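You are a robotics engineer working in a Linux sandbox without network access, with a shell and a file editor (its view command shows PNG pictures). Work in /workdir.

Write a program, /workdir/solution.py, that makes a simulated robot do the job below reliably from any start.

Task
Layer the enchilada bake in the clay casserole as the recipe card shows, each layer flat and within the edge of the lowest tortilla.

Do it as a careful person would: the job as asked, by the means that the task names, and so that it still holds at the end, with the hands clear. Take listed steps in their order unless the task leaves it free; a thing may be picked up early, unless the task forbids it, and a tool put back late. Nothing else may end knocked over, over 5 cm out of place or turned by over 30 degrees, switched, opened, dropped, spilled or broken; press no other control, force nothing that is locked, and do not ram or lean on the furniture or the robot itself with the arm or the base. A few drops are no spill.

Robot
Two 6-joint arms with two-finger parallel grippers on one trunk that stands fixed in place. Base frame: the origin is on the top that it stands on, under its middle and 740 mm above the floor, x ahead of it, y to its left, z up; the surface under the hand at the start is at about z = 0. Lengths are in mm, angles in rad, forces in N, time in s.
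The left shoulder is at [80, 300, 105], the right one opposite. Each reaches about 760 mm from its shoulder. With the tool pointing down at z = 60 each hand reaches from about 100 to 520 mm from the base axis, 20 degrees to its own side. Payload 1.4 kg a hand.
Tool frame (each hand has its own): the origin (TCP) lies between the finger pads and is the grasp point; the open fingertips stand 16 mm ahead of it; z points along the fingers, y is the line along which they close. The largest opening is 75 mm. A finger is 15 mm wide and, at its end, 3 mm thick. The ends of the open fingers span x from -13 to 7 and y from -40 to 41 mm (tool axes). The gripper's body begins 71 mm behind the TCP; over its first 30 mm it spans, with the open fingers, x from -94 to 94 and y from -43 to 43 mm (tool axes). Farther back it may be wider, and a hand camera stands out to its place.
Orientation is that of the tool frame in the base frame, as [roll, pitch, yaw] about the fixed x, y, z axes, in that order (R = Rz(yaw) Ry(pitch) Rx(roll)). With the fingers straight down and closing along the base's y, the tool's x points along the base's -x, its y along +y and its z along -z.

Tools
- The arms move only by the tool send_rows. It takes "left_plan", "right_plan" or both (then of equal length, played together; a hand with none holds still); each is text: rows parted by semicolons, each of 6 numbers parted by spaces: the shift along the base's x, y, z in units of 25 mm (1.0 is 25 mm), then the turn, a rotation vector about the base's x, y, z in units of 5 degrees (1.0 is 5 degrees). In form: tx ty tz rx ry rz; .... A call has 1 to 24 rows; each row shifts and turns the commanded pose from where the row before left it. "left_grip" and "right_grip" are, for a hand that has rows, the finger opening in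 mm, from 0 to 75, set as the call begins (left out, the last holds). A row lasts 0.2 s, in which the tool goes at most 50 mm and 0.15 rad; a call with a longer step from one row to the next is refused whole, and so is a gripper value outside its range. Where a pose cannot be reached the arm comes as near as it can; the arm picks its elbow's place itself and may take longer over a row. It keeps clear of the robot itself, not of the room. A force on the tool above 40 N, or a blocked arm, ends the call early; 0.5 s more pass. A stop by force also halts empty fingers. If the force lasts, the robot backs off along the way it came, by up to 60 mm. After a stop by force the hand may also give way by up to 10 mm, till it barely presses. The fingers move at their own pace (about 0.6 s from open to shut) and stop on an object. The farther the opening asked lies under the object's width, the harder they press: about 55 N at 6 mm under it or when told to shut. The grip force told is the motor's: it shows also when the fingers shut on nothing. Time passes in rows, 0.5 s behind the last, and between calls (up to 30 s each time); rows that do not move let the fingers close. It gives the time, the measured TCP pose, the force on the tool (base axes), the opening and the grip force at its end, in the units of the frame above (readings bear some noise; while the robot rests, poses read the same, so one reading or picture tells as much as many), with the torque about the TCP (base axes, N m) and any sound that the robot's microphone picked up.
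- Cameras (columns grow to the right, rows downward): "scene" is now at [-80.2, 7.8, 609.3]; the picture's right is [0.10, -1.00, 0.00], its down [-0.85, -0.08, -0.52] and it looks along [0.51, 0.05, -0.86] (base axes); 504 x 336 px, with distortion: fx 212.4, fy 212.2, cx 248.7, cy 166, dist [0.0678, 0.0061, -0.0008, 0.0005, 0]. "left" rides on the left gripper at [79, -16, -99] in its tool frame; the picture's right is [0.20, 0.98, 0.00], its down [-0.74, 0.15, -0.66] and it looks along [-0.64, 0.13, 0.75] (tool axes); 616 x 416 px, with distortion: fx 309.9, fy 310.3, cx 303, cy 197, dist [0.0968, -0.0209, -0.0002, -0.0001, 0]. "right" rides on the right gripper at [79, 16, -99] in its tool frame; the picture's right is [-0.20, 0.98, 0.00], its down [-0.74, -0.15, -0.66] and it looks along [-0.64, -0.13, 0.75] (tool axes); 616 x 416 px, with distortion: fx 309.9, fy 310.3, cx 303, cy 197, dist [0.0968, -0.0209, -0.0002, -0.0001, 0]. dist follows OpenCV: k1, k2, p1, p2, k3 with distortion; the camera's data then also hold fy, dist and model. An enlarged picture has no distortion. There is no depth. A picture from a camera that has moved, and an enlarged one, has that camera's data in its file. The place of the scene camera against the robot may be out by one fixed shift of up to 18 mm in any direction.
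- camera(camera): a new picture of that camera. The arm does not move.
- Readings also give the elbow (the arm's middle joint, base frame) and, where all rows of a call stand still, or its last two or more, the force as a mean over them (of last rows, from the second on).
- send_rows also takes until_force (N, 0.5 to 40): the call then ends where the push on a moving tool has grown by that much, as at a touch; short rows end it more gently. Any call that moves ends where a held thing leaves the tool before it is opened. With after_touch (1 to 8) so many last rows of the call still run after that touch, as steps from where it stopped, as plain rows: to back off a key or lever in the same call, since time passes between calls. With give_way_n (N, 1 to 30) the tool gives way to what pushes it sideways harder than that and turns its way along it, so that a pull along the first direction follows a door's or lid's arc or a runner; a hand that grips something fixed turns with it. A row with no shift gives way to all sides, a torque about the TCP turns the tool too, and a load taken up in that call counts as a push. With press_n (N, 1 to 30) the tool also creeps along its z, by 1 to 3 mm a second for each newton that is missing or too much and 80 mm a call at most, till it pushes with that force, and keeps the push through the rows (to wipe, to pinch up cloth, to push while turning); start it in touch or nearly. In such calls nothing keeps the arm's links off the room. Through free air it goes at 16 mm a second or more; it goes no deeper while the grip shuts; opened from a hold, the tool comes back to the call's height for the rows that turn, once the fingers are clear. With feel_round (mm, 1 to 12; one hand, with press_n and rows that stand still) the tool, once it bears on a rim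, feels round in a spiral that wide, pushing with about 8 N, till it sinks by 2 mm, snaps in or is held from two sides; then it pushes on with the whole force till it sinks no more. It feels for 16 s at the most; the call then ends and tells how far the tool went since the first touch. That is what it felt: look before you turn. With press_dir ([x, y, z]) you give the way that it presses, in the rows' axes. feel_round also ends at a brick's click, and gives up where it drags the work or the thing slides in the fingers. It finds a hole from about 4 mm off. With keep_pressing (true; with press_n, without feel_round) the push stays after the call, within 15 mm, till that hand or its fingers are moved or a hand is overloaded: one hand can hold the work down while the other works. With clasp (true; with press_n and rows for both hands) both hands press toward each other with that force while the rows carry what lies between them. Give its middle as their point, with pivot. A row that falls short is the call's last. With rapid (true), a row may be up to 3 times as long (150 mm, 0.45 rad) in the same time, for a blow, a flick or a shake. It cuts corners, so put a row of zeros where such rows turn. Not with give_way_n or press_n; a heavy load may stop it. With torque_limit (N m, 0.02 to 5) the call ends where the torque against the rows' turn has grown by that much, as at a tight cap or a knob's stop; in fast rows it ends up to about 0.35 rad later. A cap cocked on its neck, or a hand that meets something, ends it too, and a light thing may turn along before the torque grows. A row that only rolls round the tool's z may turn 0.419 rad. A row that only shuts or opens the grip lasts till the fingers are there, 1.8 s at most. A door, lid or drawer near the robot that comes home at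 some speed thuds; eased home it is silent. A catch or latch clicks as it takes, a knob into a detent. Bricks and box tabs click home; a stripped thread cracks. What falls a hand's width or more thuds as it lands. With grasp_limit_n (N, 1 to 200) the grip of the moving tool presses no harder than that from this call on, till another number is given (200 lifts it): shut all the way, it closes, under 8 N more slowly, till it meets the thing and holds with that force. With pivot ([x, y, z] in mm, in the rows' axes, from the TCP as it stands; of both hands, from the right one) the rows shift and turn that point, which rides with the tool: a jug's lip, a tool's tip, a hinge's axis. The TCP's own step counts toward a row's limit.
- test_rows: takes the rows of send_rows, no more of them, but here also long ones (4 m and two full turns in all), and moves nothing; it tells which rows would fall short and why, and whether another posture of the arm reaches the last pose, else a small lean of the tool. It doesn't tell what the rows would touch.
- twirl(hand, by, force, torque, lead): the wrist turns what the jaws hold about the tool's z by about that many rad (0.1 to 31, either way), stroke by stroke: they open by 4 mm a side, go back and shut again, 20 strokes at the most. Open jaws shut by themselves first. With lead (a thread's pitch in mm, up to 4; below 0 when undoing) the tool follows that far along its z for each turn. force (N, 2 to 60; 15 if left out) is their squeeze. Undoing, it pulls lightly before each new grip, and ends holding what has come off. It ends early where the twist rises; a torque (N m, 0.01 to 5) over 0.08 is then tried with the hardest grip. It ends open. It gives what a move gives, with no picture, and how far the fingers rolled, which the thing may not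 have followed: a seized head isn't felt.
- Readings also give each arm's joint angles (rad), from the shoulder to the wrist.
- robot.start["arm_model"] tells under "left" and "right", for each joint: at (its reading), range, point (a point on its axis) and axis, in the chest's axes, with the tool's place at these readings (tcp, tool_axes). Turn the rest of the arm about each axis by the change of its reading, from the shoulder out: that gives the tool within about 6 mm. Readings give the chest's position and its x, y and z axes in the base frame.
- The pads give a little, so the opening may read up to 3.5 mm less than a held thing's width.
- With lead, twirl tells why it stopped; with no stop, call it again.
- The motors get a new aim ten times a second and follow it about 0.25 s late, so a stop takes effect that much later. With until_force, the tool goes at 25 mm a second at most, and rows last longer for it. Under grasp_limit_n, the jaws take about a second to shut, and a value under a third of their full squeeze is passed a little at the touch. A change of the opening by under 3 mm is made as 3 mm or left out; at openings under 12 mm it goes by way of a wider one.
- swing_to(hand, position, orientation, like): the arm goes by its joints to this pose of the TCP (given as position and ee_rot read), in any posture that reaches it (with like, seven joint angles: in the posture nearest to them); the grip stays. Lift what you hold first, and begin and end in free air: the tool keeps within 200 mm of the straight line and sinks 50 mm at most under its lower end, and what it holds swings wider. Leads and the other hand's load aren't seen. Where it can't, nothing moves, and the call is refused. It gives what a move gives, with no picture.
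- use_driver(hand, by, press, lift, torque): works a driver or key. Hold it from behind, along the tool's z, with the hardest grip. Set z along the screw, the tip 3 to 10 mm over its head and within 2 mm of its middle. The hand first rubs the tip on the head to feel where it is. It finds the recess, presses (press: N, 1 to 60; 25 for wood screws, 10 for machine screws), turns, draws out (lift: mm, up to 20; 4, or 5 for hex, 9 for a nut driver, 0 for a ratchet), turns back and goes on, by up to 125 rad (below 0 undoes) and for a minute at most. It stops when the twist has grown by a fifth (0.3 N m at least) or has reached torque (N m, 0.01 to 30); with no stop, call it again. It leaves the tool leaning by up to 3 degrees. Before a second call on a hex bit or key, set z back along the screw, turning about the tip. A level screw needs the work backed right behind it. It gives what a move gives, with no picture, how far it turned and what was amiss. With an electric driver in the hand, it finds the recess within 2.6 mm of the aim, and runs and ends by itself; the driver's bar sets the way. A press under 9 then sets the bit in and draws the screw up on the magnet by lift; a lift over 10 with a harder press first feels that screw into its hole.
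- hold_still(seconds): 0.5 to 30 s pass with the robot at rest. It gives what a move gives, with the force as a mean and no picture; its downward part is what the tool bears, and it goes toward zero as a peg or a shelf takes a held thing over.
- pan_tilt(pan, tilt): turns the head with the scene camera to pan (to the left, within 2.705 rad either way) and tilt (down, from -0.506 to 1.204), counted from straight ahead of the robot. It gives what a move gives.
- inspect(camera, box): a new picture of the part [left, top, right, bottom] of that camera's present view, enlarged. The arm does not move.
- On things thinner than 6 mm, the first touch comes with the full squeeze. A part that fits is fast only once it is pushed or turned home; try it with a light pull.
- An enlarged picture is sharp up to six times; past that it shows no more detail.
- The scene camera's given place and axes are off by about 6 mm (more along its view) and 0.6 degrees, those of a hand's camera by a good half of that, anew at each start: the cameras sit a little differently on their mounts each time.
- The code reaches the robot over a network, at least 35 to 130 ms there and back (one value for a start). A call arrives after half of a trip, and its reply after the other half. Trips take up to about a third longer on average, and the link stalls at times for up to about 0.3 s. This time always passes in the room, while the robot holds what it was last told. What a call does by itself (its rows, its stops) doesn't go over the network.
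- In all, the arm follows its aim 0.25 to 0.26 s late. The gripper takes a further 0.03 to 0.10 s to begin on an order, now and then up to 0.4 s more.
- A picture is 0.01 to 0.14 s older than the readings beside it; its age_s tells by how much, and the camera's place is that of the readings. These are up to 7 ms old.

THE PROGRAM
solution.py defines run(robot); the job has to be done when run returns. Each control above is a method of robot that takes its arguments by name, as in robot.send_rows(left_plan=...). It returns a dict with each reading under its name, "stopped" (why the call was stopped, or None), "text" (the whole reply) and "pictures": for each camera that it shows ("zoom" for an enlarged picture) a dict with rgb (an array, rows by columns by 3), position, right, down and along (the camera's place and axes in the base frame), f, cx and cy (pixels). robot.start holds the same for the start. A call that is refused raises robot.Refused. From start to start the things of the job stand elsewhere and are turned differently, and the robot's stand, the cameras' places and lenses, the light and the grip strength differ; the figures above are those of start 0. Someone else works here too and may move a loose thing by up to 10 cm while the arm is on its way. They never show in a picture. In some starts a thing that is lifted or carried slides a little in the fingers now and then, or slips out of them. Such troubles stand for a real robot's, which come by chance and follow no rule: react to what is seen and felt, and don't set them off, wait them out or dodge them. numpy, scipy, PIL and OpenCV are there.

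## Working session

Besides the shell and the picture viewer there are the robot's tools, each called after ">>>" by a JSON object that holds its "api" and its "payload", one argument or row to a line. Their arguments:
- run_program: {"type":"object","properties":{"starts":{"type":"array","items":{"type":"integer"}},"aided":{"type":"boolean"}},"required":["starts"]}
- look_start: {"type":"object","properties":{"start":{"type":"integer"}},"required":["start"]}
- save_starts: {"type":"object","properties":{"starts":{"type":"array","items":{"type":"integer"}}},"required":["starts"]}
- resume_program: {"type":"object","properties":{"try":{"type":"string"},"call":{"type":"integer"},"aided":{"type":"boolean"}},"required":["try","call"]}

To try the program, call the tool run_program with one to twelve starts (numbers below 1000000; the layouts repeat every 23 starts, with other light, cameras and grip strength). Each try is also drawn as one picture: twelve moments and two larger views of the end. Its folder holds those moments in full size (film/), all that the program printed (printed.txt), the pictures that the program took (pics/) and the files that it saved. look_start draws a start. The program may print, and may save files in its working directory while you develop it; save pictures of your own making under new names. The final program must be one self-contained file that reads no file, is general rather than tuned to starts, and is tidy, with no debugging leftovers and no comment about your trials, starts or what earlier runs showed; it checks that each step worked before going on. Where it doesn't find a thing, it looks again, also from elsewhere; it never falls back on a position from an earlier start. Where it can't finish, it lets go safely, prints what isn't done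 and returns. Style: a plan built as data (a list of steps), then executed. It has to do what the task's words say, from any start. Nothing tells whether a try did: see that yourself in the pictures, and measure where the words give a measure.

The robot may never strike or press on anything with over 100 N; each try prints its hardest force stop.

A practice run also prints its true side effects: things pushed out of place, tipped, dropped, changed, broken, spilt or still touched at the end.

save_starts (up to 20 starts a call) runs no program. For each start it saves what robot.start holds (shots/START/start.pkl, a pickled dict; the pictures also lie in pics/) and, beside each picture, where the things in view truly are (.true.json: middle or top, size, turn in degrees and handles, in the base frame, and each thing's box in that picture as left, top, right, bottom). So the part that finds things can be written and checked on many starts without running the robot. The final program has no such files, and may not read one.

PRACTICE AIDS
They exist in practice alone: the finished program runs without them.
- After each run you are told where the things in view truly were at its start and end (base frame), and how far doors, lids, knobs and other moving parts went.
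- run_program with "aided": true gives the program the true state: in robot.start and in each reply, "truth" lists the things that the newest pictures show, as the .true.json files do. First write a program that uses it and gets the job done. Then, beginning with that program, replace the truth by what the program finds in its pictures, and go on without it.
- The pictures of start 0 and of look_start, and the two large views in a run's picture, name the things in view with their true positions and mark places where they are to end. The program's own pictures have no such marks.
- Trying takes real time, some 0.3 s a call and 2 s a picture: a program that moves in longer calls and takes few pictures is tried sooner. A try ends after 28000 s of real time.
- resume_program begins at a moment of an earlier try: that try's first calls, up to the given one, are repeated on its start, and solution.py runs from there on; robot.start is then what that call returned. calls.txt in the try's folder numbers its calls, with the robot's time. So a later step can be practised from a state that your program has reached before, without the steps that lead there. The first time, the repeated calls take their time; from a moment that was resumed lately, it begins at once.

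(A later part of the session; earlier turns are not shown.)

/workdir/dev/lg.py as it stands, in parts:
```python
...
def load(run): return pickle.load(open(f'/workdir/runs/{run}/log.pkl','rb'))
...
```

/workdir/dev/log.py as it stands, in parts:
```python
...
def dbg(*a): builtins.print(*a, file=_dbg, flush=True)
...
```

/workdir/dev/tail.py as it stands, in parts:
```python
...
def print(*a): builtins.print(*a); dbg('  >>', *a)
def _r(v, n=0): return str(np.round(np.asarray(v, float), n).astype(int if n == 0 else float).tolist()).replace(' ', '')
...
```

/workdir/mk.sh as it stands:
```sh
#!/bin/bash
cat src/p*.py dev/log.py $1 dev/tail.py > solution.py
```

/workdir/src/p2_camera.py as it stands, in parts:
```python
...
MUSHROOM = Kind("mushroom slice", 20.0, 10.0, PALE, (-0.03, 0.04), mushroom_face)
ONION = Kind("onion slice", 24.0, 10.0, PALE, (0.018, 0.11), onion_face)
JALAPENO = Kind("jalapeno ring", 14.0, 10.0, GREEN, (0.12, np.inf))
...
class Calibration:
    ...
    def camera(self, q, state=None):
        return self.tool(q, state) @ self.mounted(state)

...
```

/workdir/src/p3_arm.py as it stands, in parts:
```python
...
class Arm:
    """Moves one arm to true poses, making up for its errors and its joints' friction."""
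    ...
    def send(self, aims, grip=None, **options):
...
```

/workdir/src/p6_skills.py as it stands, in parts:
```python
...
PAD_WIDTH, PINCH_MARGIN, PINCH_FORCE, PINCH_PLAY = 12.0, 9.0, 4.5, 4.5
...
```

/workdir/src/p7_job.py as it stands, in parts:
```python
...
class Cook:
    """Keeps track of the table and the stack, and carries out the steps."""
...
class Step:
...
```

```bash
cd /workdir && cat dev/log.py dev/tail.py | cut -c1-260; ls dev
```

```text
import pickle, builtins, time
np.set_printoptions(precision=1, suppress=True, linewidth=170)
_dbg = open('dbg.txt', 'w')
def dbg(*a): builtins.print(*a, file=_dbg, flush=True)
LIMIT = 1700
class Spy:
    def __init__(s, robot):
        s.robot, s.start, s.Refused, s.calls, s.time = robot, robot.start, robot.Refused, [], 0
        s.truth = robot.start.get('truth'); s.tag = ''
    def __getattr__(s, name):
        def call(**kw):
            if s.time > LIMIT: raise KeyboardInterrupt
            r = getattr(s.robot, name)(**kw)
            s.calls.append((name, kw, s.tag, {k: ({c: {a: b for a, b in p.items() if a != 'rgb'} for c, p in v.items()} if k == 'pictures' else v) for k, v in r.items()}))
            s.time = r.get('time', s.time)
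            if r.get('pictures') and r.get('truth'): s.truth = r['truth']
            w = [l for l in r['text'].split('\n') if 'short' in l or 'reach' in l or 'leant' in l or 'sound' in l or 'heard' in l]
            if r['stopped'] or w: dbg('   !!', len(s.calls), r['stopped'], w)
            return r
        return call
    def zoom(s, p, size=260):
        c = s.start['pictures']['scene']; v = np.array(p) - c['position']; d = v @ c['along']
        x, y = v @ c['right'] / d, v @ c['down'] / d; k = 1 + c['dist'][0] * (x * x + y * y)
        u, w = c['cx'] + c['f'] * x * k, c['cy'] + c['f'] * y * k; hw = c['f'] * size / d / 2
        H, W = c['rgb'].shape[:2]
        b = [int(max(0, u - hw)), int(max(0, w - hw * 2 / 3)), int(min(W - 1, u + hw)), int(min(H - 1, w + hw * 2 / 3))]
        if b[2] > b[0] + 10 and b[3] > b[1] + 10: s.inspect(camera='scene', box=b)
    def true(s, name, near):
        L = [t for t in s.truth or [] if name in t['name']]
        return min(L, key=lambda t: norm(np.array(t['centre']) - near)) if L else None
    def save(s):
        st = {k: ({c: {a: b for a, b in p.items() if a != 'rgb'} for c, p in v.items()} if k == 'pictures' else v) for k, v in s.start.items()}
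        pickle.dump((st, s.calls), open('log.pkl', 'wb'))
import inspect as _inspect, traceback
_run = run
def print(*a): builtins.print(*a); dbg('  >>', *a)
def _r(v, n=0): return str(np.round(np.asarray(v, float), n).astype(int if n == 0 else float).tolist()).replace(' ', '')
def _truth(robot, kind, near):
    L = [t for t in robot.truth or [] if kind.name[:4] in t['name'] or (kind is DISH and 'cass' in t['name'])]
    return min(L, key=lambda t: norm((np.array(t['centre']) - near) * [1, 1, 3]), default=None)
def _err(robot, m, l):
    t = _truth(robot, l.kind, m.centre(l))
    return l.kind.name[:2] + (_r((m.centre(l) - t['centre'] - 5 * UP)[:3 if l.kind in TOPPINGS else 2]) if t else '?')
def _hook(owner, name, after):
    old = getattr(owner, name) if owner else globals()[name]
    def new(*a, **k):
        r = old(*a, **k); after(r, *a, **k); return r
    setattr(owner, name, new) if owner else globals().__setitem__(name, new)
def _hooks(robot):
    S = robot.S = dict(cook=None, all=list(robot.truth or []))
    _hook(Cook, '__init__', lambda r, c, rb: S.update(cook=c))
    def looked(shot, arm, *a, **k):
        c, m = S['cook'], arm.model
        fn = [f.function for f in _inspect.stack(0) if hasattr(Cook, f.function)]
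        S['all'] += [t for t in robot.truth or [] if not any(o['name'] == t['name'] and norm(np.array(o['centre']) - t['centre']) < 8 for o in S['all'])]
        robot.snaps.append(dict(i=len(robot.calls) - 1, fn=fn, h=arm.name, q=shot.joints, w=arm.opening, state=m.state.copy(), cov=m.covariance.astype(np.float32),
                                marks=[(l.kind.name, l.index, l.yaw, l.support, l.lie and vars(l.lie)) for l in m.landmarks], height=c.height, off=c.off_centre, step=robot.tag,
                                held=c.held and c.held.kind.name, room=(c.room.dish, c.room.card, c.room.back_wall, c.room.right_wall, list(c.room.racks))))
    _hook(Arm, 'look', looked)
    old = Cook.attempt
    def attempt(c, step):
        robot.tag = step.words; dbg('==', step.words, 't', round(robot.time), 'cpu', round(time.process_time())); return old(c, step)
    Cook.attempt = attempt
    def surveyed(r, c):
        keep, robot.truth = robot.truth, S['all']
        dbg('  ', *[a.name[0] + ': ' + ' '.join(_err(robot, a.model, l) for l in a.model.landmarks) for a in c.arms], 'card', _r(place_of(c.room.card)[:2]), 'walls', c.room.right_wall, c.room.back_wall)
        robot.truth = keep
    _hook(Cook, 'survey', surveyed)
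    _hook(None, 'find_card', lambda r, *a: dbg('   card', round(r[1], 2)))
    _hook(None, 'find_wall', lambda r, *a: dbg('   wall', round(r[1], 2)))
    _hook(None, 'find_slats', lambda r, m, sh, l, ab: dbg('   slats', _r(np.degrees(r[0])), 'gap', r[1], 'racks', [t['yaw'] for t in S['all'] if 'rack' in t['name']][:2], _err(robot, m, l)))
    def hold(h): return 'hd %s p %s r %s off %s w %s' % (*(_r(np.degrees(v)) for v in (h.heading, h.pitch, h.roll)), _r(h.offset, 1), _r(h.opening))
    _hook(None, 'choose_edge', lambda h, arm, room, l, sl, st, *a: dbg('   edge', arm.name, _r(arm.model.centre(l)), hold(h), 'spare', _r(room_in_rack(arm.model, l, sl, h), 1)))
    _hook(None, 'choose_pinch', lambda h, arm, room, l, *_: dbg('   pinch', arm.name, _r(arm.model.centre(l)), _err(robot, arm.model, l), 'tilt', _r(np.degrees(leans(l.lie, h.heading))), 'turn', _r(np.degrees(h.heading - l.yaw) % 180), hold(h),
          'clear', _r(room.pose_clearance(arm, h.pose(arm.model.centre(l))[None], 60, True))))
    def gripped(r, arm, w, **k):
        dbg('   grip', _r(w), '->', arm.opening, 'tip', _r(arm.tip, 1), 'hd', _r(np.degrees(bearing(arm.pose[:3, 2]))), 'p', _r(np.degrees(np.arcsin(-arm.pose[2, 2]))), robot.calls[-1][3].get(arm.name + '_gripper_force'))
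    _hook(Arm, 'grip', gripped)
    def note(what):
        def after(r, *a, **k):
            h = r[0] if isinstance(r, tuple) else r
            robot.notes.append((what, len(robot.calls), robot.tag, a[0].name, dict(vars(h)), [x for x in a if isinstance(x, np.ndarray)], len(a)))
        return after
    for name in ('choose_trailing', 'choose_setting', 'choose_edge', 'choose_pinch'): _hook(None, name, note(name))
    _hook(Cook, 'take_sheet', lambda r, c, k: dbg('   held', _r(c.held.hold.offset, 1), 'tip', _r(c.held.arm.tip), c.held.arm.opening))
    _hook(Cook, 'take_topping', lambda r, c, k: dbg('   held', _r(c.held.hold.offset, 1), c.held.arm.opening))
    def result(r, c, kind, n):
        d = _truth(robot, DISH, c.room.dish)
        if not d: return
        d = np.array(d['centre'], float)
        L = [t for t in robot.truth if kind.name[:4] in t['name'] and norm((t['centre'] - d)[:2]) < 110]
        dbg('   RESULT', 'dish', _r((c.busy.model.centre(c.busy.model.known(DISH)[0]) - d)[:2]), 'off', _r(c.off_centre[:2], 1), 'h', c.height,
            *[_r(t['centre'] - at_height(d, 0)) + (' top %s open %s' % (t.get('top_z'), t.get('lies_open')) if kind in SHEETS else ' tilt %s' % t.get('tilt')) for t in L])
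    _hook(Cook, 'check_layer', result)
    _hook(Cook, 'sight_layer', lambda r, c, *a: dbg('   laid', *[_r(p[:2]) for p in c.laid], 'views', len(c.views), 'strays', len(c.places(*TOPPINGS)) and sum(norm((p - c.room.dish)[:2]) < 100 for p in c.places(*TOPPINGS))))
def run(robot):
    robot = Spy(robot); robot.snaps = []; robot.notes = []; _hooks(robot)
    try: _run(robot)
    except BaseException: dbg(traceback.format_exc())
    dbg('end', robot.time, 'calls', len(robot.calls), 'pics', len(robot.snaps), 'cpu', round(time.process_time())); robot.save(); pickle.dump(robot.snaps, open('snaps.pkl', 'wb')); pickle.dump(robot.notes, open('notes.pkl', 'wb'))
again.py
aid.py
aims.py
bite.py
cal_all.py
calls.py
cam0.py
cams.py
checks.py
drift.py
drops.py
dry.py
ds.py
errs.py
exp_ab.py
exp_c.py
exp_d.py
exp_e.py
exp_f.py
exp_g.py
exp_settle.py
fake.py
hang.py
indish.py
lastpics.py
lay1.py
layouts.py
lean.py
lg.py
lib0.py
log.py
lumps.py
mid.py
mont2.py
pin.py
pinchlog.py
rot.py
rp.py
sheets.py
snaps.py
squeeze.py
stages.py
sub.py
tail.py
tds.py
weak.py
zooms.py
```

```bash
cd /workdir && cat > dev/exp_h.py <<'E'
# squeeze mushrooms step by step
LIMIT = 700
def make_plan():
    return [Step("look over the table", Cook.survey)] + [Step(f"mushroom {i}", Cook.add_piece, (MUSHROOM, i)) for i in (1, 2, 3)] + [Step("onion", Cook.add_piece, (ONION, 4)), Step("jala", Cook.add_piece, (JALAPENO, 5))]
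TRIES = 2
_grip = Arm.grip
_H = dict(n=0)
def _grip2(arm, opening, **o):
    if o.get('grasp_limit_n') != PINCH_FORCE: return _grip(arm, opening, **o)
    f = arm.robot.start['pictures']['left']['f']
    goal = ([8, 12, 17] if int(f * 1000) % 2 else [10, 14, 22])[_H['n']] if _H['n'] < 3 else 4
    lim = 200 if _H['n'] < 3 else PINCH_FORCE
    _H['n'] += 1
    w = arm.opening - 2 * PINCH_MARGIN + 5; L = []
    while w > 12:
        arm.send([arm.aim] * 2, grip=w, grasp_limit_n=lim); L.append((round(w, 1), arm.opening, arm.squeeze, arm.robot.time))
        if arm.squeeze > goal - 1.5: break
        w -= 3.05
    arm.send([arm.aim] * 3); L.append((None, arm.opening, arm.squeeze))
    dbg('   STEPS goal', goal, 'tip', _r(arm.tip), L)
    if lim == 200:
        arm.send([arm.aim] * 2, grip=arm.opening + 10); arm.robot.camera(camera=arm.name)
        _grip(arm, opening, **o)
Arm.grip = _grip2
E
./mk.sh dev/exp_h.py
```

```text
(no output)
```

>>> {"api": "run_program", "payload": {
  "starts": [19,3,10,1],
  "aided": true
}}

```text
start 19: the program ran to its end; ended at 147 s after 94 calls; force stops 0; side effects: none; picture: runs/030_start19/film.png
truly, at the start (base frame, mm): sauced tortilla middle [225.0, 250.0, 19.0], its own corners [[267.0, 197.0, 18.0], [279.0, 293.0, 19.0], [182.0, 305.0, 19.0], [170.0, 208.0, 19.0]], 100% lying open; sauced tortilla middle [244.0, 415.0, 19.0], its own corners [[308.0, 391.0, 19.0], [268.0, 479.0, 19.0], [179.0, 440.0, 19.0], [219.0, 350.0, 19.0]], 100% lying open; sauced tortilla middle [381.0, 316.0, 19.0], its own corners [[450.0, 328.0, 19.0], [369.0, 383.0, 19.0], [315.0, 303.0, 19.0], [394.0, 247.0, 19.0]], 100% lying open; cheese slice middle [265.0, -200.0, 19.0], its own corners [[300.0, -244.0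, 19.0], [308.0, -165.0, 19.0], [230.0, -156.0, 19.0], [221.0, -236.0, 19.0]], 100% lying open; cheese slice middle [251.0, -332.0, 19.0], its own corners [[300.0, -357.0, 19.0], [276.0, -282.0, 19.0], [201.0, -306.0, 19.0], [225.0, -382.0, 19.0]], 100% lying open; cheese slice middle [237.0, -463.0, 19.0], its own corners [[293.0, -466.0, 19.0], [240.0, -408.0, 19.0], [181.0, -460.0, 19.0], [233.0, -519.0, 19.0]], 100% lying open; mushroom slice middle [443.0, -221.0, 13.0], turned -2.0 degrees; mushroom slice middle [386.0, -123.0, 5.0], turned -92.0 degrees; mushroom slice middle [414.0, -399.0, 13.0], turned -83.0 degrees; onion slice middle [492.0, -2.0, 5.0], turned 117.0 degrees; onion slice middle [406.0, -496.0, 5.0], turned 128.0 degrees; onion slice middle [474.0, -359.0, 13.0], turned 112.0 degrees; jalapeno ring middle [522.0, -353.0, 13.0], turned 84.0 degrees; jalapeno ring middle [660.0, -354.0, 5.0], turned -146.0 degrees; jalapeno ring middle [628.0, -463.0, 5.0], turned -7.0 degrees; clay casserole middle [336.0, 25.0, 22.0], turned -93.0 degrees
truly, at the end (base frame, mm): sauced tortilla middle [225.0, 250.0, 19.0], its own corners [[267.0, 197.0, 18.0], [279.0, 293.0, 19.0], [182.0, 305.0, 19.0], [170.0, 208.0, 19.0]], 100% lying open; sauced tortilla middle [244.0, 415.0, 19.0], its own corners [[308.0, 391.0, 19.0], [268.0, 479.0, 19.0], [179.0, 440.0, 19.0], [219.0, 350.0, 19.0]], 100% lying open; sauced tortilla middle [381.0, 316.0, 19.0], its own corners [[450.0, 328.0, 19.0], [369.0, 383.0, 19.0], [315.0, 303.0, 19.0], [394.0, 247.0, 19.0]], 100% lying open; cheese slice middle [265.0, -200.0, 19.0], its own corners [[300.0, -244.0, 19.0], [308.0, -165.0, 19.0], [230.0, -156.0, 19.0], [221.0, -236.0, 19.0]], 100% lying open; cheese slice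 middle [251.0, -332.0, 19.0], its own corners [[300.0, -357.0, 19.0], [276.0, -282.0, 19.0], [201.0, -306.0, 19.0], [225.0, -382.0, 19.0]], 100% lying open; cheese slice middle [237.0, -463.0, 19.0], its own corners [[293.0, -466.0, 19.0], [240.0, -408.0, 19.0], [181.0, -460.0, 19.0], [233.0, -519.0, 19.0]], 100% lying open; mushroom slice middle [443.0, -221.0, 13.0], turned -2.0 degrees; mushroom slice middle [386.0, -123.0, 5.0], turned -92.0 degrees; mushroom slice middle [446.0, -352.0, 13.0], turned -74.0 degrees; onion slice middle [492.0, -2.0, 5.0], turned 117.0 degrees; onion slice middle [406.0, -496.0, 5.0], turned 128.0 degrees; onion slice middle [477.0, -360.0, 13.0], turned 111.0 degrees; jalapeno ring middle [522.0, -353.0, 13.0], turned 84.0 degrees; jalapeno ring middle [660.0, -354.0, 5.0], turned -146.0 degrees; jalapeno ring middle [628.0, -463.0, 5.0], turned -7.0 degrees; clay casserole middle [336.0, 25.0, 22.0], turned -93.0 degrees
mushroom 1: the mushroom slice has been moved
mushroom 1: stopped in row 4 (right hand): the held thing left the tool; the commanded pose is now the measured one
Not done: mushroom 1; mushroom 2; mushroom 3; onion; jala

start 3: the program ran to its end; ended at 144 s after 101 calls; force stops 0; side effects: bake mushroom broken; picture: runs/030_start3/film.png
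truly, at the start (base frame, mm): sauced tortilla middle [245.0, 19.0, 19.0], its own corners [[301.0, -21.0, 18.0], [284.0, 75.0, 19.0], [188.0, 59.0, 19.0], [205.0, -38.0, 19.0]], 100% lying open; sauced tortilla middle [217.0, 182.0, 19.0], its own corners [[285.0, 177.0, 19.0], [222.0, 250.0, 19.0], [148.0, 187.0, 19.0], [212.0, 113.0, 19.0]], 100% lying open; sauced tortilla middle [377.0, 125.0, 19.0], its own corners [[439.0, 157.0, 19.0], [346.0, 186.0, 19.0], [316.0, 95.0, 19.0], [408.0, 63.0, 19.0]], 100% lying open; cheese slice middle [155.0, -436.0, 19.0], its own corners [[185.0, -483.0, 19.0], [202.0, -406.0, 19.0], [125.0, -389.0, 19.0], [108.0, -467.0, 19.0]], 100% lying open; cheese slice middle [127.0, -565.0, 19.0], its own corners [[174.0, -596.0, 19.0], [157.0, -519.0, 19.0], [80.0, -534.0, 19.0], [96.0, -613.0, 19.0]], 100% lying open; cheese slice middle [99.0, -694.0, 19.0], its own corners [[155.0, -703.0, 19.0], [108.0, -640.0, 19.0], [45.0, -685.0, 19.0], [90.0, -750.0, 19.0]], 100% lying open; mushroom slice middle [422.0, -748.0, 5.0], turned -170.0 degrees; mushroom slice middle [611.0, -557.0, 5.0], turned -108.0 degrees; mushroom slice middle [487.0, -560.0, 13.0], turned -158.0 degrees; onion slice middle [467.0, -618.0, 13.0], turned -9.0 degrees; onion slice middle [304.0, -752.0, 5.0], turned -101.0 degrees; onion slice middle [362.0, -583.0, 13.0], turned -33.0 degrees; jalapeno ring middle [423.0, -372.0, 5.0], turned 113.0 degrees; jalapeno ring middle [609.0, -460.0, 5.0], turned -85.0 degrees; jalapeno ring middle [496.0, -675.0, 13.0], turned -140.0 degrees; clay casserole middle [252.0, -216.0, 22.0], turned -92.0 degrees
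truly, at the end (base frame, mm): sauced tortilla middle [245.0, 19.0, 19.0], its own corners [[301.0, -21.0, 18.0], [284.0, 75.0, 19.0], [188.0, 59.0, 19.0], [205.0, -38.0, 19.0]], 100% lying open; sauced tortilla middle [217.0, 182.0, 19.0], its own corners [[285.0, 177.0, 19.0], [222.0, 250.0, 19.0], [148.0, 187.0, 19.0], [212.0, 113.0, 19.0]], 100% lying open; sauced tortilla middle [377.0, 125.0, 19.0], its own corners [[439.0, 157.0, 19.0], [346.0, 186.0, 19.0], [316.0, 95.0, 19.0], [408.0, 63.0, 19.0]], 100% lying open; cheese slice middle [155.0, -436.0, 19.0], its own corners [[185.0, -483.0, 19.0], [202.0, -406.0, 19.0], [125.0, -389.0, 19.0], [108.0, -467.0, 19.0]], 100% lying open; cheese slice middle [127.0, -565.0, 19.0], its own corners [[174.0, -596.0, 19.0], [157.0, -519.0, 19.0], [80.0, -534.0, 19.0], [96.0, -613.0, 19.0]], 100% lying open; cheese slice middle [99.0, -694.0, 19.0], its own corners [[155.0, -703.0, 19.0], [108.0, -640.0, 19.0], [45.0, -685.0, 19.0], [90.0, -750.0, 19.0]], 100% lying open; mushroom slice middle [422.0, -748.0, 5.0], turned -170.0 degrees; mushroom slice middle [611.0, -557.0, 5.0], turned -108.0 degrees; mushroom slice middle [539.0, -615.0, 5.0], turned 146.0 degrees; onion slice middle [467.0, -618.0, 13.0], turned -9.0 degrees; onion slice middle [304.0, -752.0, 5.0], turned -101.0 degrees; onion slice middle [362.0, -583.0, 13.0], turned -33.0 degrees; jalapeno ring middle [423.0, -372.0, 5.0], turned 113.0 degrees; jalapeno ring middle [609.0, -460.0, 5.0], turned -85.0 degrees; jalapeno ring middle [496.0, -675.0, 13.0], turned -140.0 degrees; clay casserole middle [252.0, -216.0, 22.0], turned -92.0 degrees
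mushroom 1: stopped in row 2 (right hand): the held thing left the tool; the commanded pose is now the measured one
mushroom 1: the mushroom slice is not where it was
Not done: mushroom 1; mushroom 2; mushroom 3; onion; jala

start 10: the program ran to its end; ended at 133 s after 85 calls; force stops 0; side effects: bake mushroom is still touched; picture: runs/030_start10/film.png
truly, at the start (base frame, mm): sauced tortilla middle [223.0, 244.0, 19.0], its own corners [[276.0, 199.0, 18.0], [268.0, 296.0, 19.0], [171.0, 289.0, 19.0], [179.0, 191.0, 19.0]], 100% lying open; sauced tortilla middle [210.0, 409.0, 19.0], its own corners [[278.0, 398.0, 19.0], [221.0, 476.0, 19.0], [141.0, 420.0, 19.0], [199.0, 340.0, 19.0]], 100% lying open; sauced tortilla middle [364.0, 339.0, 19.0], its own corners [[429.0, 364.0, 19.0], [339.0, 402.0, 19.0], [301.0, 313.0, 19.0], [390.0, 274.0, 19.0]], 100% lying open; cheese slice middle [221.0, -192.0, 19.0], its own corners [[257.0, -235.0, 19.0], [263.0, -156.0, 19.0], [184.0, -149.0, 19.0], [178.0, -229.0, 19.0]], 100% lying open; cheese slice middle [210.0, -324.0, 19.0], its own corners [[260.0, -348.0, 19.0], [234.0, -274.0, 19.0], [159.0, -299.0, 19.0], [185.0, -375.0, 19.0]], 100% lying open; cheese slice middle [199.0, -455.0, 19.0], its own corners [[256.0, -457.0, 19.0], [201.0, -400.0, 19.0], [144.0, -454.0, 19.0], [198.0, -512.0, 19.0]], 100% lying open; mushroom slice middle [460.0, 33.0, 5.0], turned -78.0 degrees; mushroom slice middle [433.0, -246.0, 13.0], turned -25.0 degrees; mushroom slice middle [646.0, -469.0, 5.0], turned 59.0 degrees; onion slice middle [487.0, -177.0, 5.0], turned -114.0 degrees; onion slice middle [558.0, -387.0, 13.0], turned -61.0 degrees; onion slice middle [604.0, -317.0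, 5.0], turned 140.0 degrees; jalapeno ring middle [464.0, -31.0, 5.0], turned -62.0 degrees; jalapeno ring middle [434.0, -502.0, 5.0], turned 90.0 degrees; clay casserole middle [300.0, 29.0, 22.0], turned -92.0 degrees; square slatted rack middle [290.0, 332.0, 9.0], turned -85.0 degrees
truly, at the end (base frame, mm): sauced tortilla middle [223.0, 244.0, 19.0], its own corners [[276.0, 199.0, 18.0], [268.0, 296.0, 19.0], [171.0, 289.0, 19.0], [179.0, 191.0, 19.0]], 100% lying open; sauced tortilla middle [210.0, 409.0, 19.0], its own corners [[278.0, 398.0, 19.0], [221.0, 476.0, 19.0], [141.0, 420.0, 19.0], [199.0, 340.0, 19.0]], 100% lying open; sauced tortilla middle [364.0, 339.0, 19.0], its own corners [[429.0, 364.0, 19.0], [339.0, 402.0, 19.0], [301.0, 313.0, 19.0], [390.0, 274.0, 19.0]], 100% lying open; cheese slice middle [221.0, -192.0, 19.0], its own corners [[257.0, -235.0, 19.0], [263.0, -156.0, 19.0], [184.0, -149.0, 19.0], [178.0, -229.0, 19.0]], 100% lying open; cheese slice middle [210.0, -324.0, 19.0], its own corners [[260.0, -348.0, 19.0], [234.0, -274.0, 19.0], [159.0, -299.0, 19.0], [185.0, -375.0, 19.0]], 100% lying open; cheese slice middle [199.0, -455.0, 19.0], its own corners [[256.0, -457.0, 19.0], [201.0, -400.0, 19.0], [144.0, -454.0, 19.0], [198.0, -512.0, 19.0]], 100% lying open; mushroom slice middle [460.0, 33.0, 5.0], turned -78.0 degrees; mushroom slice middle [215.0, -442.0, 160.0], turned -58.0 degrees; mushroom slice middle [646.0, -469.0, 5.0], turned 59.0 degrees; onion slice middle [487.0, -177.0, 5.0], turned -114.0 degrees; onion slice middle [558.0, -387.0, 13.0], turned -61.0 degrees; onion slice middle [604.0, -317.0, 5.0], turned 140.0 degrees; jalapeno ring middle [464.0, -31.0, 5.0], turned -62.0 degrees; jalapeno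 ring middle [434.0, -502.0, 5.0], turned 90.0 degrees; clay casserole middle [300.0, 29.0, 22.0], turned -92.0 degrees; long slatted rack middle [210.0, -324.0, 9.0], turned -95.0 degrees
mushroom 1: the mushroom slice has been moved
mushroom 1: stopped in row 2 (right hand): the held thing left the tool; the commanded pose is now the measured one
Not done: mushroom 1; mushroom 2; mushroom 3; onion; jala

start 1: the program ran to its end; ended at 153 s after 101 calls; force stops 0; side effects: bake mushroom broken; picture: runs/030_start1/film.png
truly, at the start (base frame, mm): sauced tortilla middle [287.0, 246.0, 19.0], its own corners [[344.0, 208.0, 18.0], [325.0, 303.0, 19.0], [229.0, 284.0, 19.0], [249.0, 188.0, 19.0]], 100% lying open; sauced tortilla middle [253.0, 408.0, 19.0], its own corners [[322.0, 405.0, 19.0], [256.0, 476.0, 19.0], [184.0, 411.0, 19.0], [251.0, 338.0, 19.0]], 100% lying open; sauced tortilla middle [415.0, 357.0, 19.0], its own corners [[477.0, 390.0, 19.0], [382.0, 416.0, 19.0], [356.0, 324.0, 19.0], [449.0, 295.0, 19.0]], 100% lying open; cheese slice middle [222.0, -195.0, 19.0], its own corners [[259.0, -238.0, 19.0], [264.0, -159.0, 19.0], [185.0, -153.0, 19.0], [180.0, -232.0, 19.0]], 100% lying open; cheese slice middle [213.0, -327.0, 19.0], its own corners [[263.0, -351.0, 19.0], [236.0, -277.0, 19.0], [162.0, -303.0, 19.0], [188.0, -378.0, 19.0]], 100% lying open; cheese slice middle [203.0, -459.0, 19.0], its own corners [[260.0, -460.0, 19.0], [204.0, -403.0, 19.0], [148.0, -458.0, 19.0], [202.0, -515.0, 19.0]], 100% lying open; mushroom slice middle [490.0, -79.0, 5.0], turned 143.0 degrees; mushroom slice middle [406.0, -265.0, 13.0], turned -119.0 degrees; mushroom slice middle [527.0, -517.0, 5.0], turned 32.0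 degrees; onion slice middle [444.0, -200.0, 13.0], turned 30.0 degrees; onion slice middle [634.0, -253.0, 5.0], turned 106.0 degrees; onion slice middle [410.0, -401.0, 13.0], turned -137.0 degrees; jalapeno ring middle [651.0, -343.0, 5.0], turned -22.0 degrees; jalapeno ring middle [597.0, -478.0, 5.0], turned 107.0 degrees; jalapeno ring middle [563.0, -321.0, 11.0], turned 77.0 degrees; clay casserole middle [284.0, 20.0, 22.0], turned -93.0 degrees
truly, at the end (base frame, mm): sauced tortilla middle [287.0, 246.0, 19.0], its own corners [[344.0, 208.0, 18.0], [325.0, 303.0, 19.0], [229.0, 284.0, 19.0], [249.0, 188.0, 19.0]], 100% lying open; sauced tortilla middle [253.0, 408.0, 19.0], its own corners [[322.0, 405.0, 19.0], [256.0, 476.0, 19.0], [184.0, 411.0, 19.0], [251.0, 338.0, 19.0]], 100% lying open; sauced tortilla middle [415.0, 357.0, 19.0], its own corners [[477.0, 390.0, 19.0], [382.0, 416.0, 19.0], [356.0, 324.0, 19.0], [449.0, 295.0, 19.0]], 100% lying open; cheese slice middle [222.0, -195.0, 19.0], its own corners [[259.0, -238.0, 19.0], [264.0, -159.0, 19.0], [185.0, -153.0, 19.0], [180.0, -232.0, 19.0]], 100% lying open; cheese slice middle [213.0, -327.0, 19.0], its own corners [[263.0, -351.0, 19.0], [236.0, -277.0, 19.0], [162.0, -303.0, 19.0], [188.0, -378.0, 19.0]], 100% lying open; cheese slice middle [203.0, -459.0, 19.0], its own corners [[260.0, -460.0, 19.0], [204.0, -403.0, 19.0], [148.0, -458.0, 19.0], [202.0, -515.0, 19.0]], 100% lying open; mushroom slice middle [490.0, -79.0, 5.0], turned 143.0 degrees; mushroom slice middle [406.0, -265.0, 13.0], turned -119.0 degrees; mushroom slice middle [481.0, -427.0, 13.0], turned -28.0 degrees; onion slice middle [634.0, -253.0, 5.0], turned 106.0 degrees; onion slice middle [410.0, -401.0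, 13.0], turned -137.0 degrees; jalapeno ring middle [597.0, -478.0, 5.0], turned 107.0 degrees; clay casserole middle [284.0, 20.0, 22.0], turned -93.0 degrees; long slatted rack middle [213.0, -327.0, 9.0], turned -94.0 degrees; square slatted rack middle [343.0, 342.0, 9.0], turned -78.0 degrees; filling board middle [471.0, -319.0, 4.0], turned -90.0 degrees
mushroom 1: stopped in row 2 (right hand): the held thing left the tool; the commanded pose is now the measured one
mushroom 1: the mushroom slice is not where it was
Not done: mushroom 1; mushroom 2; mushroom 3; onion; jala
```

```bash
cd /workdir && for s in 19 3 10 1; do echo == $s; grep -v "^   card\|wall" runs/030_start$s/dbg.txt | cut -c1-330 | tail -n +3; done
```

```text
== 19
   pinch right [414,-398,18] mu[0,1,0] tilt [0,0] turn 89 hd 5 p 72 r 0 off [1.0,0.0,-7.1] w 56 clear [78]
  >> mushroom 1: the mushroom slice has been moved
   pinch right [436,-349,18] mu[0,0,0] tilt [0,0] turn 72 hd 0 p 72 r 0 off [3.6,-0.8,-7.3] w 56 clear [78]
   STEPS goal 10 tip [439,-350,9] [(42.0, 42.0, 0.1, 127.6), (39.0, 39.2, 0.5, 128.6), (35.9, 30.1, 21.3, 130.8), (None, 35.4, 0.9)]
   grip 0 -> 30.1 tip [439.6,-350.4,9.1] hd -1 p 72 5.8
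   !! 87 stopped in row 4 (right hand): the held thing left the tool; the commanded pose is now the measured one []
  >> mushroom 1: stopped in row 4 (right hand): the held thing left the tool; the commanded pose is now the measured one
== let go t 138 cpu 21
   grip 38 -> 37.6 tip [440.1,-349.3,14.4] hd -1 p 72 0.1
== take the hands away t 144 cpu 21
  >> Not done: mushroom 1; mushroom 2; mushroom 3; onion; jala
end 146.9 calls 94 pics 24 cpu 21
== 3
   pinch right [488,-550,18] mu[1,10,0] tilt [0,0] turn 91 hd 295 p 72 r 0 off [1.0,0.0,-7.3] w 56 clear [41]
   !! 76 stopped in row 2 (right hand): the held thing left the tool; the commanded pose is now the measured one []
  >> mushroom 1: stopped in row 2 (right hand): the held thing left the tool; the commanded pose is now the measured one
   laid views 9 strays 0
  >> mushroom 1: the mushroom slice is not where it was
   grip 27 -> 26.9 tip [481.7,-573.9,89.5] hd -31 p 53 0.1
== let go t 138 cpu 21
== take the hands away t 138 cpu 21
  >> Not done: mushroom 1; mushroom 2; mushroom 3; onion; jala
end 143.9 calls 101 pics 29 cpu 21
== 10
   pinch right [428,-252,18] mu[-5,-6,0] tilt [0,0] turn 19 hd 355 p 72 r 0 off [0.1,-0.5,-7.3] w 54 clear [78]
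  >> mushroom 1: the mushroom slice has been moved
   pinch right [454,-315,18] mu[-5,-5,0] tilt [0,0] turn 16 hd 340 p 72 r 0 off [0.1,-0.2,-7.3] w 54 clear [78]
   !! 82 stopped in row 2 (right hand): the held thing left the tool; the commanded pose is now the measured one []
  >> mushroom 1: stopped in row 2 (right hand): the held thing left the tool; the commanded pose is now the measured one
== let go t 129 cpu 20
== take the hands away t 129 cpu 20
  >> Not done: mushroom 1; mushroom 2; mushroom 3; onion; jala
end 132.7 calls 85 pics 24 cpu 20
== 1
   pinch right [530,-516,10] mu[3,1,0] tilt [0,0] turn 74 hd 290 p 44 r 0 off [10.5,0.8,-4.6] w 56 clear [14]
   !! 75 stopped in row 2 (right hand): the held thing left the tool; the commanded pose is now the measured one []
  >> mushroom 1: stopped in row 2 (right hand): the held thing left the tool; the commanded pose is now the measured one
   laid views 9 strays 0
  >> mushroom 1: the mushroom slice is not where it was
   grip 27 -> 26.6 tip [470.5,-439.0,40.3] hd 131 p 90 0.1
== let go t 147 cpu 22
== take the hands away t 147 cpu 22
  >> Not done: mushroom 1; mushroom 2; mushroom 3; onion; jala
end 152.7 calls 101 pics 29 cpu 22
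```

```bash
cd /workdir && cat dev/squeeze.py | cut -c1-200; grep -n "PINCH_FORCE\|grasp_limit" dev/exp_*.py | cut -c1-200; python3 - <<'E'
import pickle,glob,numpy as np,collections
rows=collections.defaultdict(list)
for d in sorted(glob.glob('/workdir/runs/0*_start*')):
    try: st,C=pickle.load(open(d+'/log.pkl','rb'))
    except Exception: continue
    for i,c in enumerate(C):
        try: name,kw,tag,r=c
        except Exception: break
        if kw.get('grasp_limit_n',999)<50:
            h='left' if 'left_plan' in kw else 'right'
            if r[h+'_gripper_width']<14: continue
            rows[(kw['grasp_limit_n'],'mush' if 'mush' in str(tag) else 'other')].append((d[-12:],r[h+'_gripper_width'],r[h+'_gripper_force']))
for k,v in rows.items(): print(k,len(v),sorted(set(x[0][:4] for x in v)),np.percentile([x[2] for x in v],[0,10,50,90,100]))
st,C=pickle.load(open('runs/030_start10/log.pkl','rb'))
for n,k,t,r in C[77:]:
    print(n,{a:(b if 'plan' not in a else b.count(';')+1) for a,b in k.items()},r.get('time'),r.get('right_gripper_width'),r.get('right_gripper_force'),r.get('stopped'))
for s in (3,1):
  st,C=pickle.load(open(f'runs/030_start{s}/log.pkl','rb'))
  for n,k,t,r in C[71:78]:
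    print(s,n,{a:(b if 'plan' not in a else b.count(';')+1) for a,b in k.items()},r.get('time'),r.get('right_gripper_width'),r.get('right_gripper_force'),r.get('stopped'))
E
```

```text
import pickle,sys,glob,numpy as np
n=0
for pat in sys.argv[2:]:
  for d in sorted(glob.glob('runs/%s*'%pat)):
    try: st,calls=pickle.load(open(d+'/log.pkl','rb'))
    except Exception: continue
    for i,(nm,kw,t,r) in enumerate(calls):
        if kw.get('grasp_limit_n',99)>20: continue
        h='left' if 'left_plan' in kw else 'right'; seq=[]
        for j in range(i,min(i+12,len(calls))):
            c=calls[j]
            if j>i and h+'_grip' in c[1]: break
            if h+'_gripper_width' in c[3] and c[1].get(h+'_plan','').count(';'): seq.append((c[3][h+'_gripper_width'],c[3][h+'_gripper_force']))
        if seq[0][0]<10: continue
        n+=1; s=np.array(seq); held=s[s[:,0]>10]
        if held[:,1].max()>float(sys.argv[1]) or np.ptp(s[:,0])>2: print(d[5:],i+1,t[9:20],*['%.1f/%.1f'%x for x in seq[:6]])
print(n)
dev/exp_ab.py:48:            arm.grip(0, grasp_limit_n=PINCH_FORCE); w = arm.opening; t1 = true(kind.name[:4], c - bias)
dev/exp_h.py:9:    if o.get('grasp_limit_n') != PINCH_FORCE: return _grip(arm, opening, **o)
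dev/exp_h.py:12:    lim = 200 if _H['n'] < 3 else PINCH_FORCE
dev/exp_h.py:16:        arm.send([arm.aim] * 2, grip=w, grasp_limit_n=lim); L.append((round(w, 1), arm.opening, arm.squeeze, arm.robot.time))
(5, 'mush') 3 ['s/01'] [3.3  3.92 6.4  6.48 6.5 ]
(5, 'other') 4 ['s/01'] [3.4  3.46 4.95 7.07 7.4 ]
(4.5, 'mush') 177 ['/017', '/020', '/022', '/023', '/025', '/026', '/029', '/030', 's/01', 's/02'] [ 0.   3.1  5.3 10.7 14.4]
(4.5, 'other') 321 ['/017', '/019', '/020', '/023', '/025', '/026', '/029', 's/01', 's/02'] [ 0.   3.   5.8  8.2 18.6]
send_rows {'right_plan': 4} 122.3 53.7 0.2 None
send_rows {'right_plan': 6} 124.0 53.7 0.0 None
send_rows {'grasp_limit_n': 200, 'right_grip': 40.7, 'right_plan': 2} 125.0 40.8 0.0 None
send_rows {'grasp_limit_n': 200, 'right_grip': 37.650000000000006, 'right_plan': 2} 126.0 37.8 0.1 None
send_rows {'grasp_limit_n': 200, 'right_grip': 34.60000000000001, 'right_plan': 2} 127.4 33.2 1.1 stopped in row 2 (right hand): the held thing left the tool; the commanded pose is now the measured one
send_rows {'right_plan': 6} 129.1 33.2 1.1 None
send_rows {'left_plan': 1} 129.9 33.2 1.7 None
send_rows {'right_plan': 11} 132.7 33.2 1.4 None
3 send_rows {'right_plan': 5} 106.0 56.2 0.1 None
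3 send_rows {'grasp_limit_n': 200, 'right_grip': 43.2, 'right_plan': 2} 107.2 43.2 0.1 None
3 send_rows {'grasp_limit_n': 200, 'right_grip': 40.150000000000006, 'right_plan': 2} 108.2 40.3 0.0 None
3 send_rows {'grasp_limit_n': 200, 'right_grip': 37.10000000000001, 'right_plan': 2} 109.1 37.4 1.1 None
3 send_rows {'grasp_limit_n': 200, 'right_grip': 34.05000000000001, 'right_plan': 2} 110.6 33.8 3.3 stopped in row 2 (right hand): the held thing left the tool; the commanded pose is now the measured one
3 send_rows {'right_plan': 6} 112.3 33.8 3.1 None
3 send_rows {'right_grip': 0.0, 'right_plan': 17} 116.4 13.0 53.7 None
1 send_rows {'right_plan': 6} 112.6 55.2 0.1 None
1 send_rows {'grasp_limit_n': 200, 'right_grip': 42.2, 'right_plan': 2} 113.7 42.0 0.0 None
1 send_rows {'grasp_limit_n': 200, 'right_grip': 39.150000000000006, 'right_plan': 2} 114.7 39.2 0.2 None
1 send_rows {'grasp_limit_n': 200, 'right_grip': 36.10000000000001, 'right_plan': 2} 115.6 35.3 1.5 stopped in row 2 (right hand): the held thing left the tool; the commanded pose is now the measured one
1 send_rows {'right_plan': 6} 117.3 35.3 2.2 None
1 send_rows {'right_grip': 0.0, 'right_plan': 22} 122.4 12.6 52.5 None
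1 send_rows {'right_plan': 1} 123.2 12.6 53.2 None
```

```bash
cd /workdir && cat dev/snaps.py | head -30; python3 - <<'E'
import pickle
S=pickle.load(open('/workdir/runs/029_start19/snaps.pkl','rb'))
for k,s in enumerate(S):
    if 140<s['i']<215: print(k,s['i'],s['fn'],s['h'])
E
sed -n 30,56p runs/029_start19/dbg.txt | cut -c1-200; ls runs/029_start19/pics | sed -n 30,60p | tr '\n' ' '; ls runs/030_start19/pics | tail -8
```

```text
"""Montage of snaps: RUN:k,k,k ..."""
exec(open('/workdir/dev/rp.py').read())
T=[];L=[]
for a in sys.argv[3:]:
    n,ks=a.split(':'); r=Run(n)
    for k in ks.split(','): T.append(r.img(int(k))); L.append(n.split('start')[1]+':'+k)
mont(T,int(sys.argv[1]),'/workdir/tmp/z1.png',float(sys.argv[2]),L)
36 144 ['view', 'find_dish', 'sight_layer', 'add_piece', 'attempt', 'attempt'] right
37 147 ['view', 'examine', 'take_topping', 'add_piece', 'attempt', 'attempt'] right
38 150 ['take_topping', 'add_piece', 'attempt', 'attempt'] right
39 159 ['view', 'find_dish', 'sight_layer', 'add_piece', 'attempt', 'attempt'] right
40 162 ['view', 'find_dish', 'sight_layer', 'add_piece', 'attempt', 'attempt'] right
41 165 ['view', 'sight_layer', 'add_piece', 'attempt', 'attempt'] right
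42 168 ['view', 'sight_layer', 'add_piece', 'attempt', 'attempt'] right
43 171 ['view', 'sight_layer', 'add_piece', 'attempt', 'attempt'] right
44 174 ['view', 'sight_layer', 'add_piece', 'attempt', 'attempt'] right
45 177 ['view', 'search', 'choose', 'take_topping', 'add_piece', 'attempt', 'attempt'] right
46 180 ['view', 'examine', 'search', 'choose', 'take_topping', 'add_piece', 'attempt', 'attempt'] right
47 186 ['view', 'examine', 'search', 'choose', 'take_topping', 'add_piece', 'attempt', 'attempt'] right
48 192 ['view', 'examine', 'search', 'choose', 'take_topping', 'add_piece', 'attempt', 'attempt'] right
49 198 ['view', 'search', 'choose', 'take_topping', 'add_piece', 'attempt', 'attempt'] right
50 201 ['view', 'search', 'choose', 'take_topping', 'add_piece', 'attempt', 'attempt'] right
51 204 ['view', 'examine', 'take_topping', 'add_piece', 'attempt', 'attempt'] right
52 208 ['take_topping', 'add_piece', 'attempt', 'attempt'] right
   grip 0 -> 0.0 tip [315.3,-0.8,98.9] hd 49 p 73 13.9
   laid [-18,-26] views 3 strays 0
== layer 3, mushroom slice 2 of 3 t 239 cpu 29
   card 0.79
   pinch right [443,-222,18] mu[0,-1,0] tilt [0,0] turn 5 hd 5 p 72 r 0 off [0.6,0.0,-7.3] w 53 clear [78]
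   grip 0 -> 29.7 tip [442.1,-220.9,10.5] hd 6 p 72 10.7
   !! 155 stopped in row 4 (right hand): the held thing left the tool; the commanded pose is now the measured one []
  >> layer 3, mushroom slice 2 of 3: stopped in row 4 (right hand): the held thing left the tool; the commanded pose is now the measured one
   grip 0 -> 0.0 tip [433.3,-224.2,102.6] hd 4 p 72 27.2
   laid [-18,-26] views 7 strays 0
   lump 200 [435,-226,8] 106 snap 45
   lump 45 [434,-226,8] 91 snap 46
   TIP [434,-226,8]
   lump 45 [436,-224,8] 109 snap 47
   TIP [436,-224,8]
   lump 45 [435,-223,8] 103 snap 48
   TIP [435,-223,8]
   card 0.79
   pinch right [386,-124,10] mu[0,-1,0] tilt [0,0] turn 16 hd 100 p 72 r 0 off [0.1,0.2,-7.3] w 54 clear [29]
   grip 0 -> 29.7 tip [384.8,-124.3,2.1] hd 100 p 72 6.1
   held [-0.6,0.2,-8.3] 29.5
   DROP mushroom slice tip [374,-6,79] from dish 48 twist 0
  >> layer 3, mushroom slice 2 of 3: forced
   grip 0 -> 0.0 tip [368.5,19.5,129.6] hd 55 p 72 0.0
   laid [-18,-26] [39,-31] views 15 strays 0
== layer 3, mushroom slice 3 of 3 t 381 cpu 49
   lump 200 [434,-225,8] 113 snap 65
044_right.png 049_right.json 049_right.png 053_right.json 053_right.png 057_right.json 057_right.png 060_right.json 060_right.png 064_right.json 064_right.png 067_right.json 067_right.png 072_left.json 072_left.png 076_left.json 076_left.png 081_left.json 081_left.png 088_left.json 088_left.png 094_left.json 094_left.png 099_left.json 099_left.png 1002_right.json 1002_right.png 1005_right.json 1005_right.png 1008_right.json 1008_right.png 086_right.json
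086_right.png
090_right.json
090_right.png
094_right.json
094_right.png
103_right.json
103_right.png
```

```bash
cd /workdir && python3 dev/snaps.py 3 0.85 029_start19:37,38,39,45,46,47
```

```text
(no output)
```

View /workdir/tmp/z1.png

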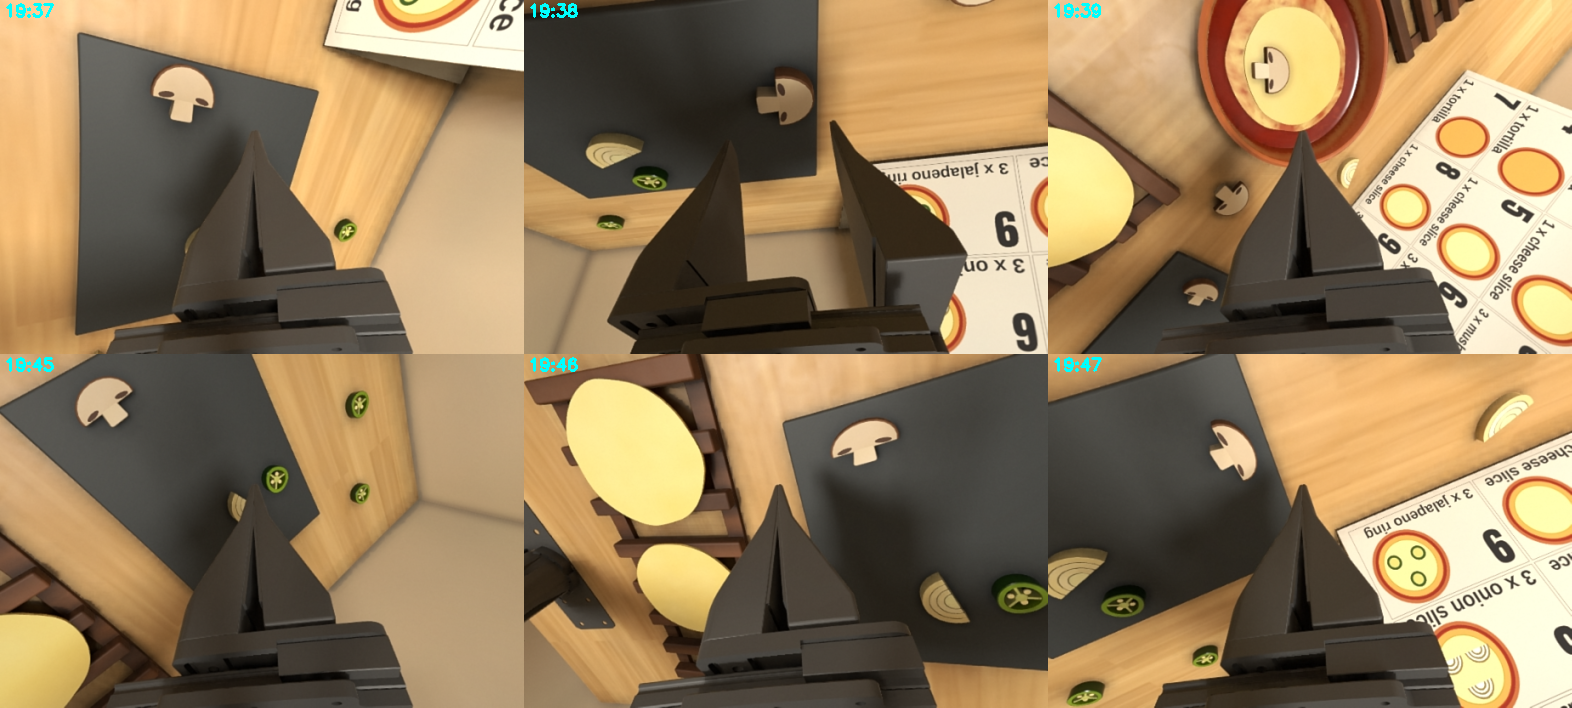

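```bash
cd /workdir && cat > dev/exp_h.py <<'E'
# squeeze toppings again and again under several limits
LIMIT = 900
def make_plan():
    return [Step("look over the table", Cook.survey), Step("onion", Cook.add_piece, (ONION, 1))] + [Step(f"mushroom {i}", Cook.add_piece, (MUSHROOM, i + 1)) for i in (1, 2, 3)]
TRIES = 4
_grip = Arm.grip
_H = dict(n=0)
def _grip2(arm, opening, **o):
    if o.get('grasp_limit_n') != PINCH_FORCE: return _grip(arm, opening, **o)
    k = int(arm.robot.start['pictures']['left']['f'] * 1000)
    lims = [1.5, 3.0, 4.5]
    lims = lims if 'onion' in arm.robot.tag else [lims[(int(arm.robot.tag[-1]) + k) % 3]]
    w0 = arm.opening
    def send(n, **kw):
        try: arm.send([arm.aim] * n, **kw)
        except Slipped: return '!'
        return ''
    for lim in lims:
        L = []
        for i in range(7):
            t = arm.robot.time
            s = send(2, grip=0, grasp_limit_n=lim); a = '%.1fs %.1f/%.1f%s' % (arm.robot.time - t, arm.opening, arm.squeeze, s)
            s = send(2); L.append(a + ' %.1f/%.1f%s' % (arm.opening, arm.squeeze, s))
            if arm.opening < 24: break
            send(2, grip=w0 - (i % 4))
        dbg('   LIM', lim, ' | '.join(L))
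    _grip(arm, opening, **o)
Arm.grip = _grip2
E
./mk.sh dev/exp_h.py
```

```text
(no output)
```

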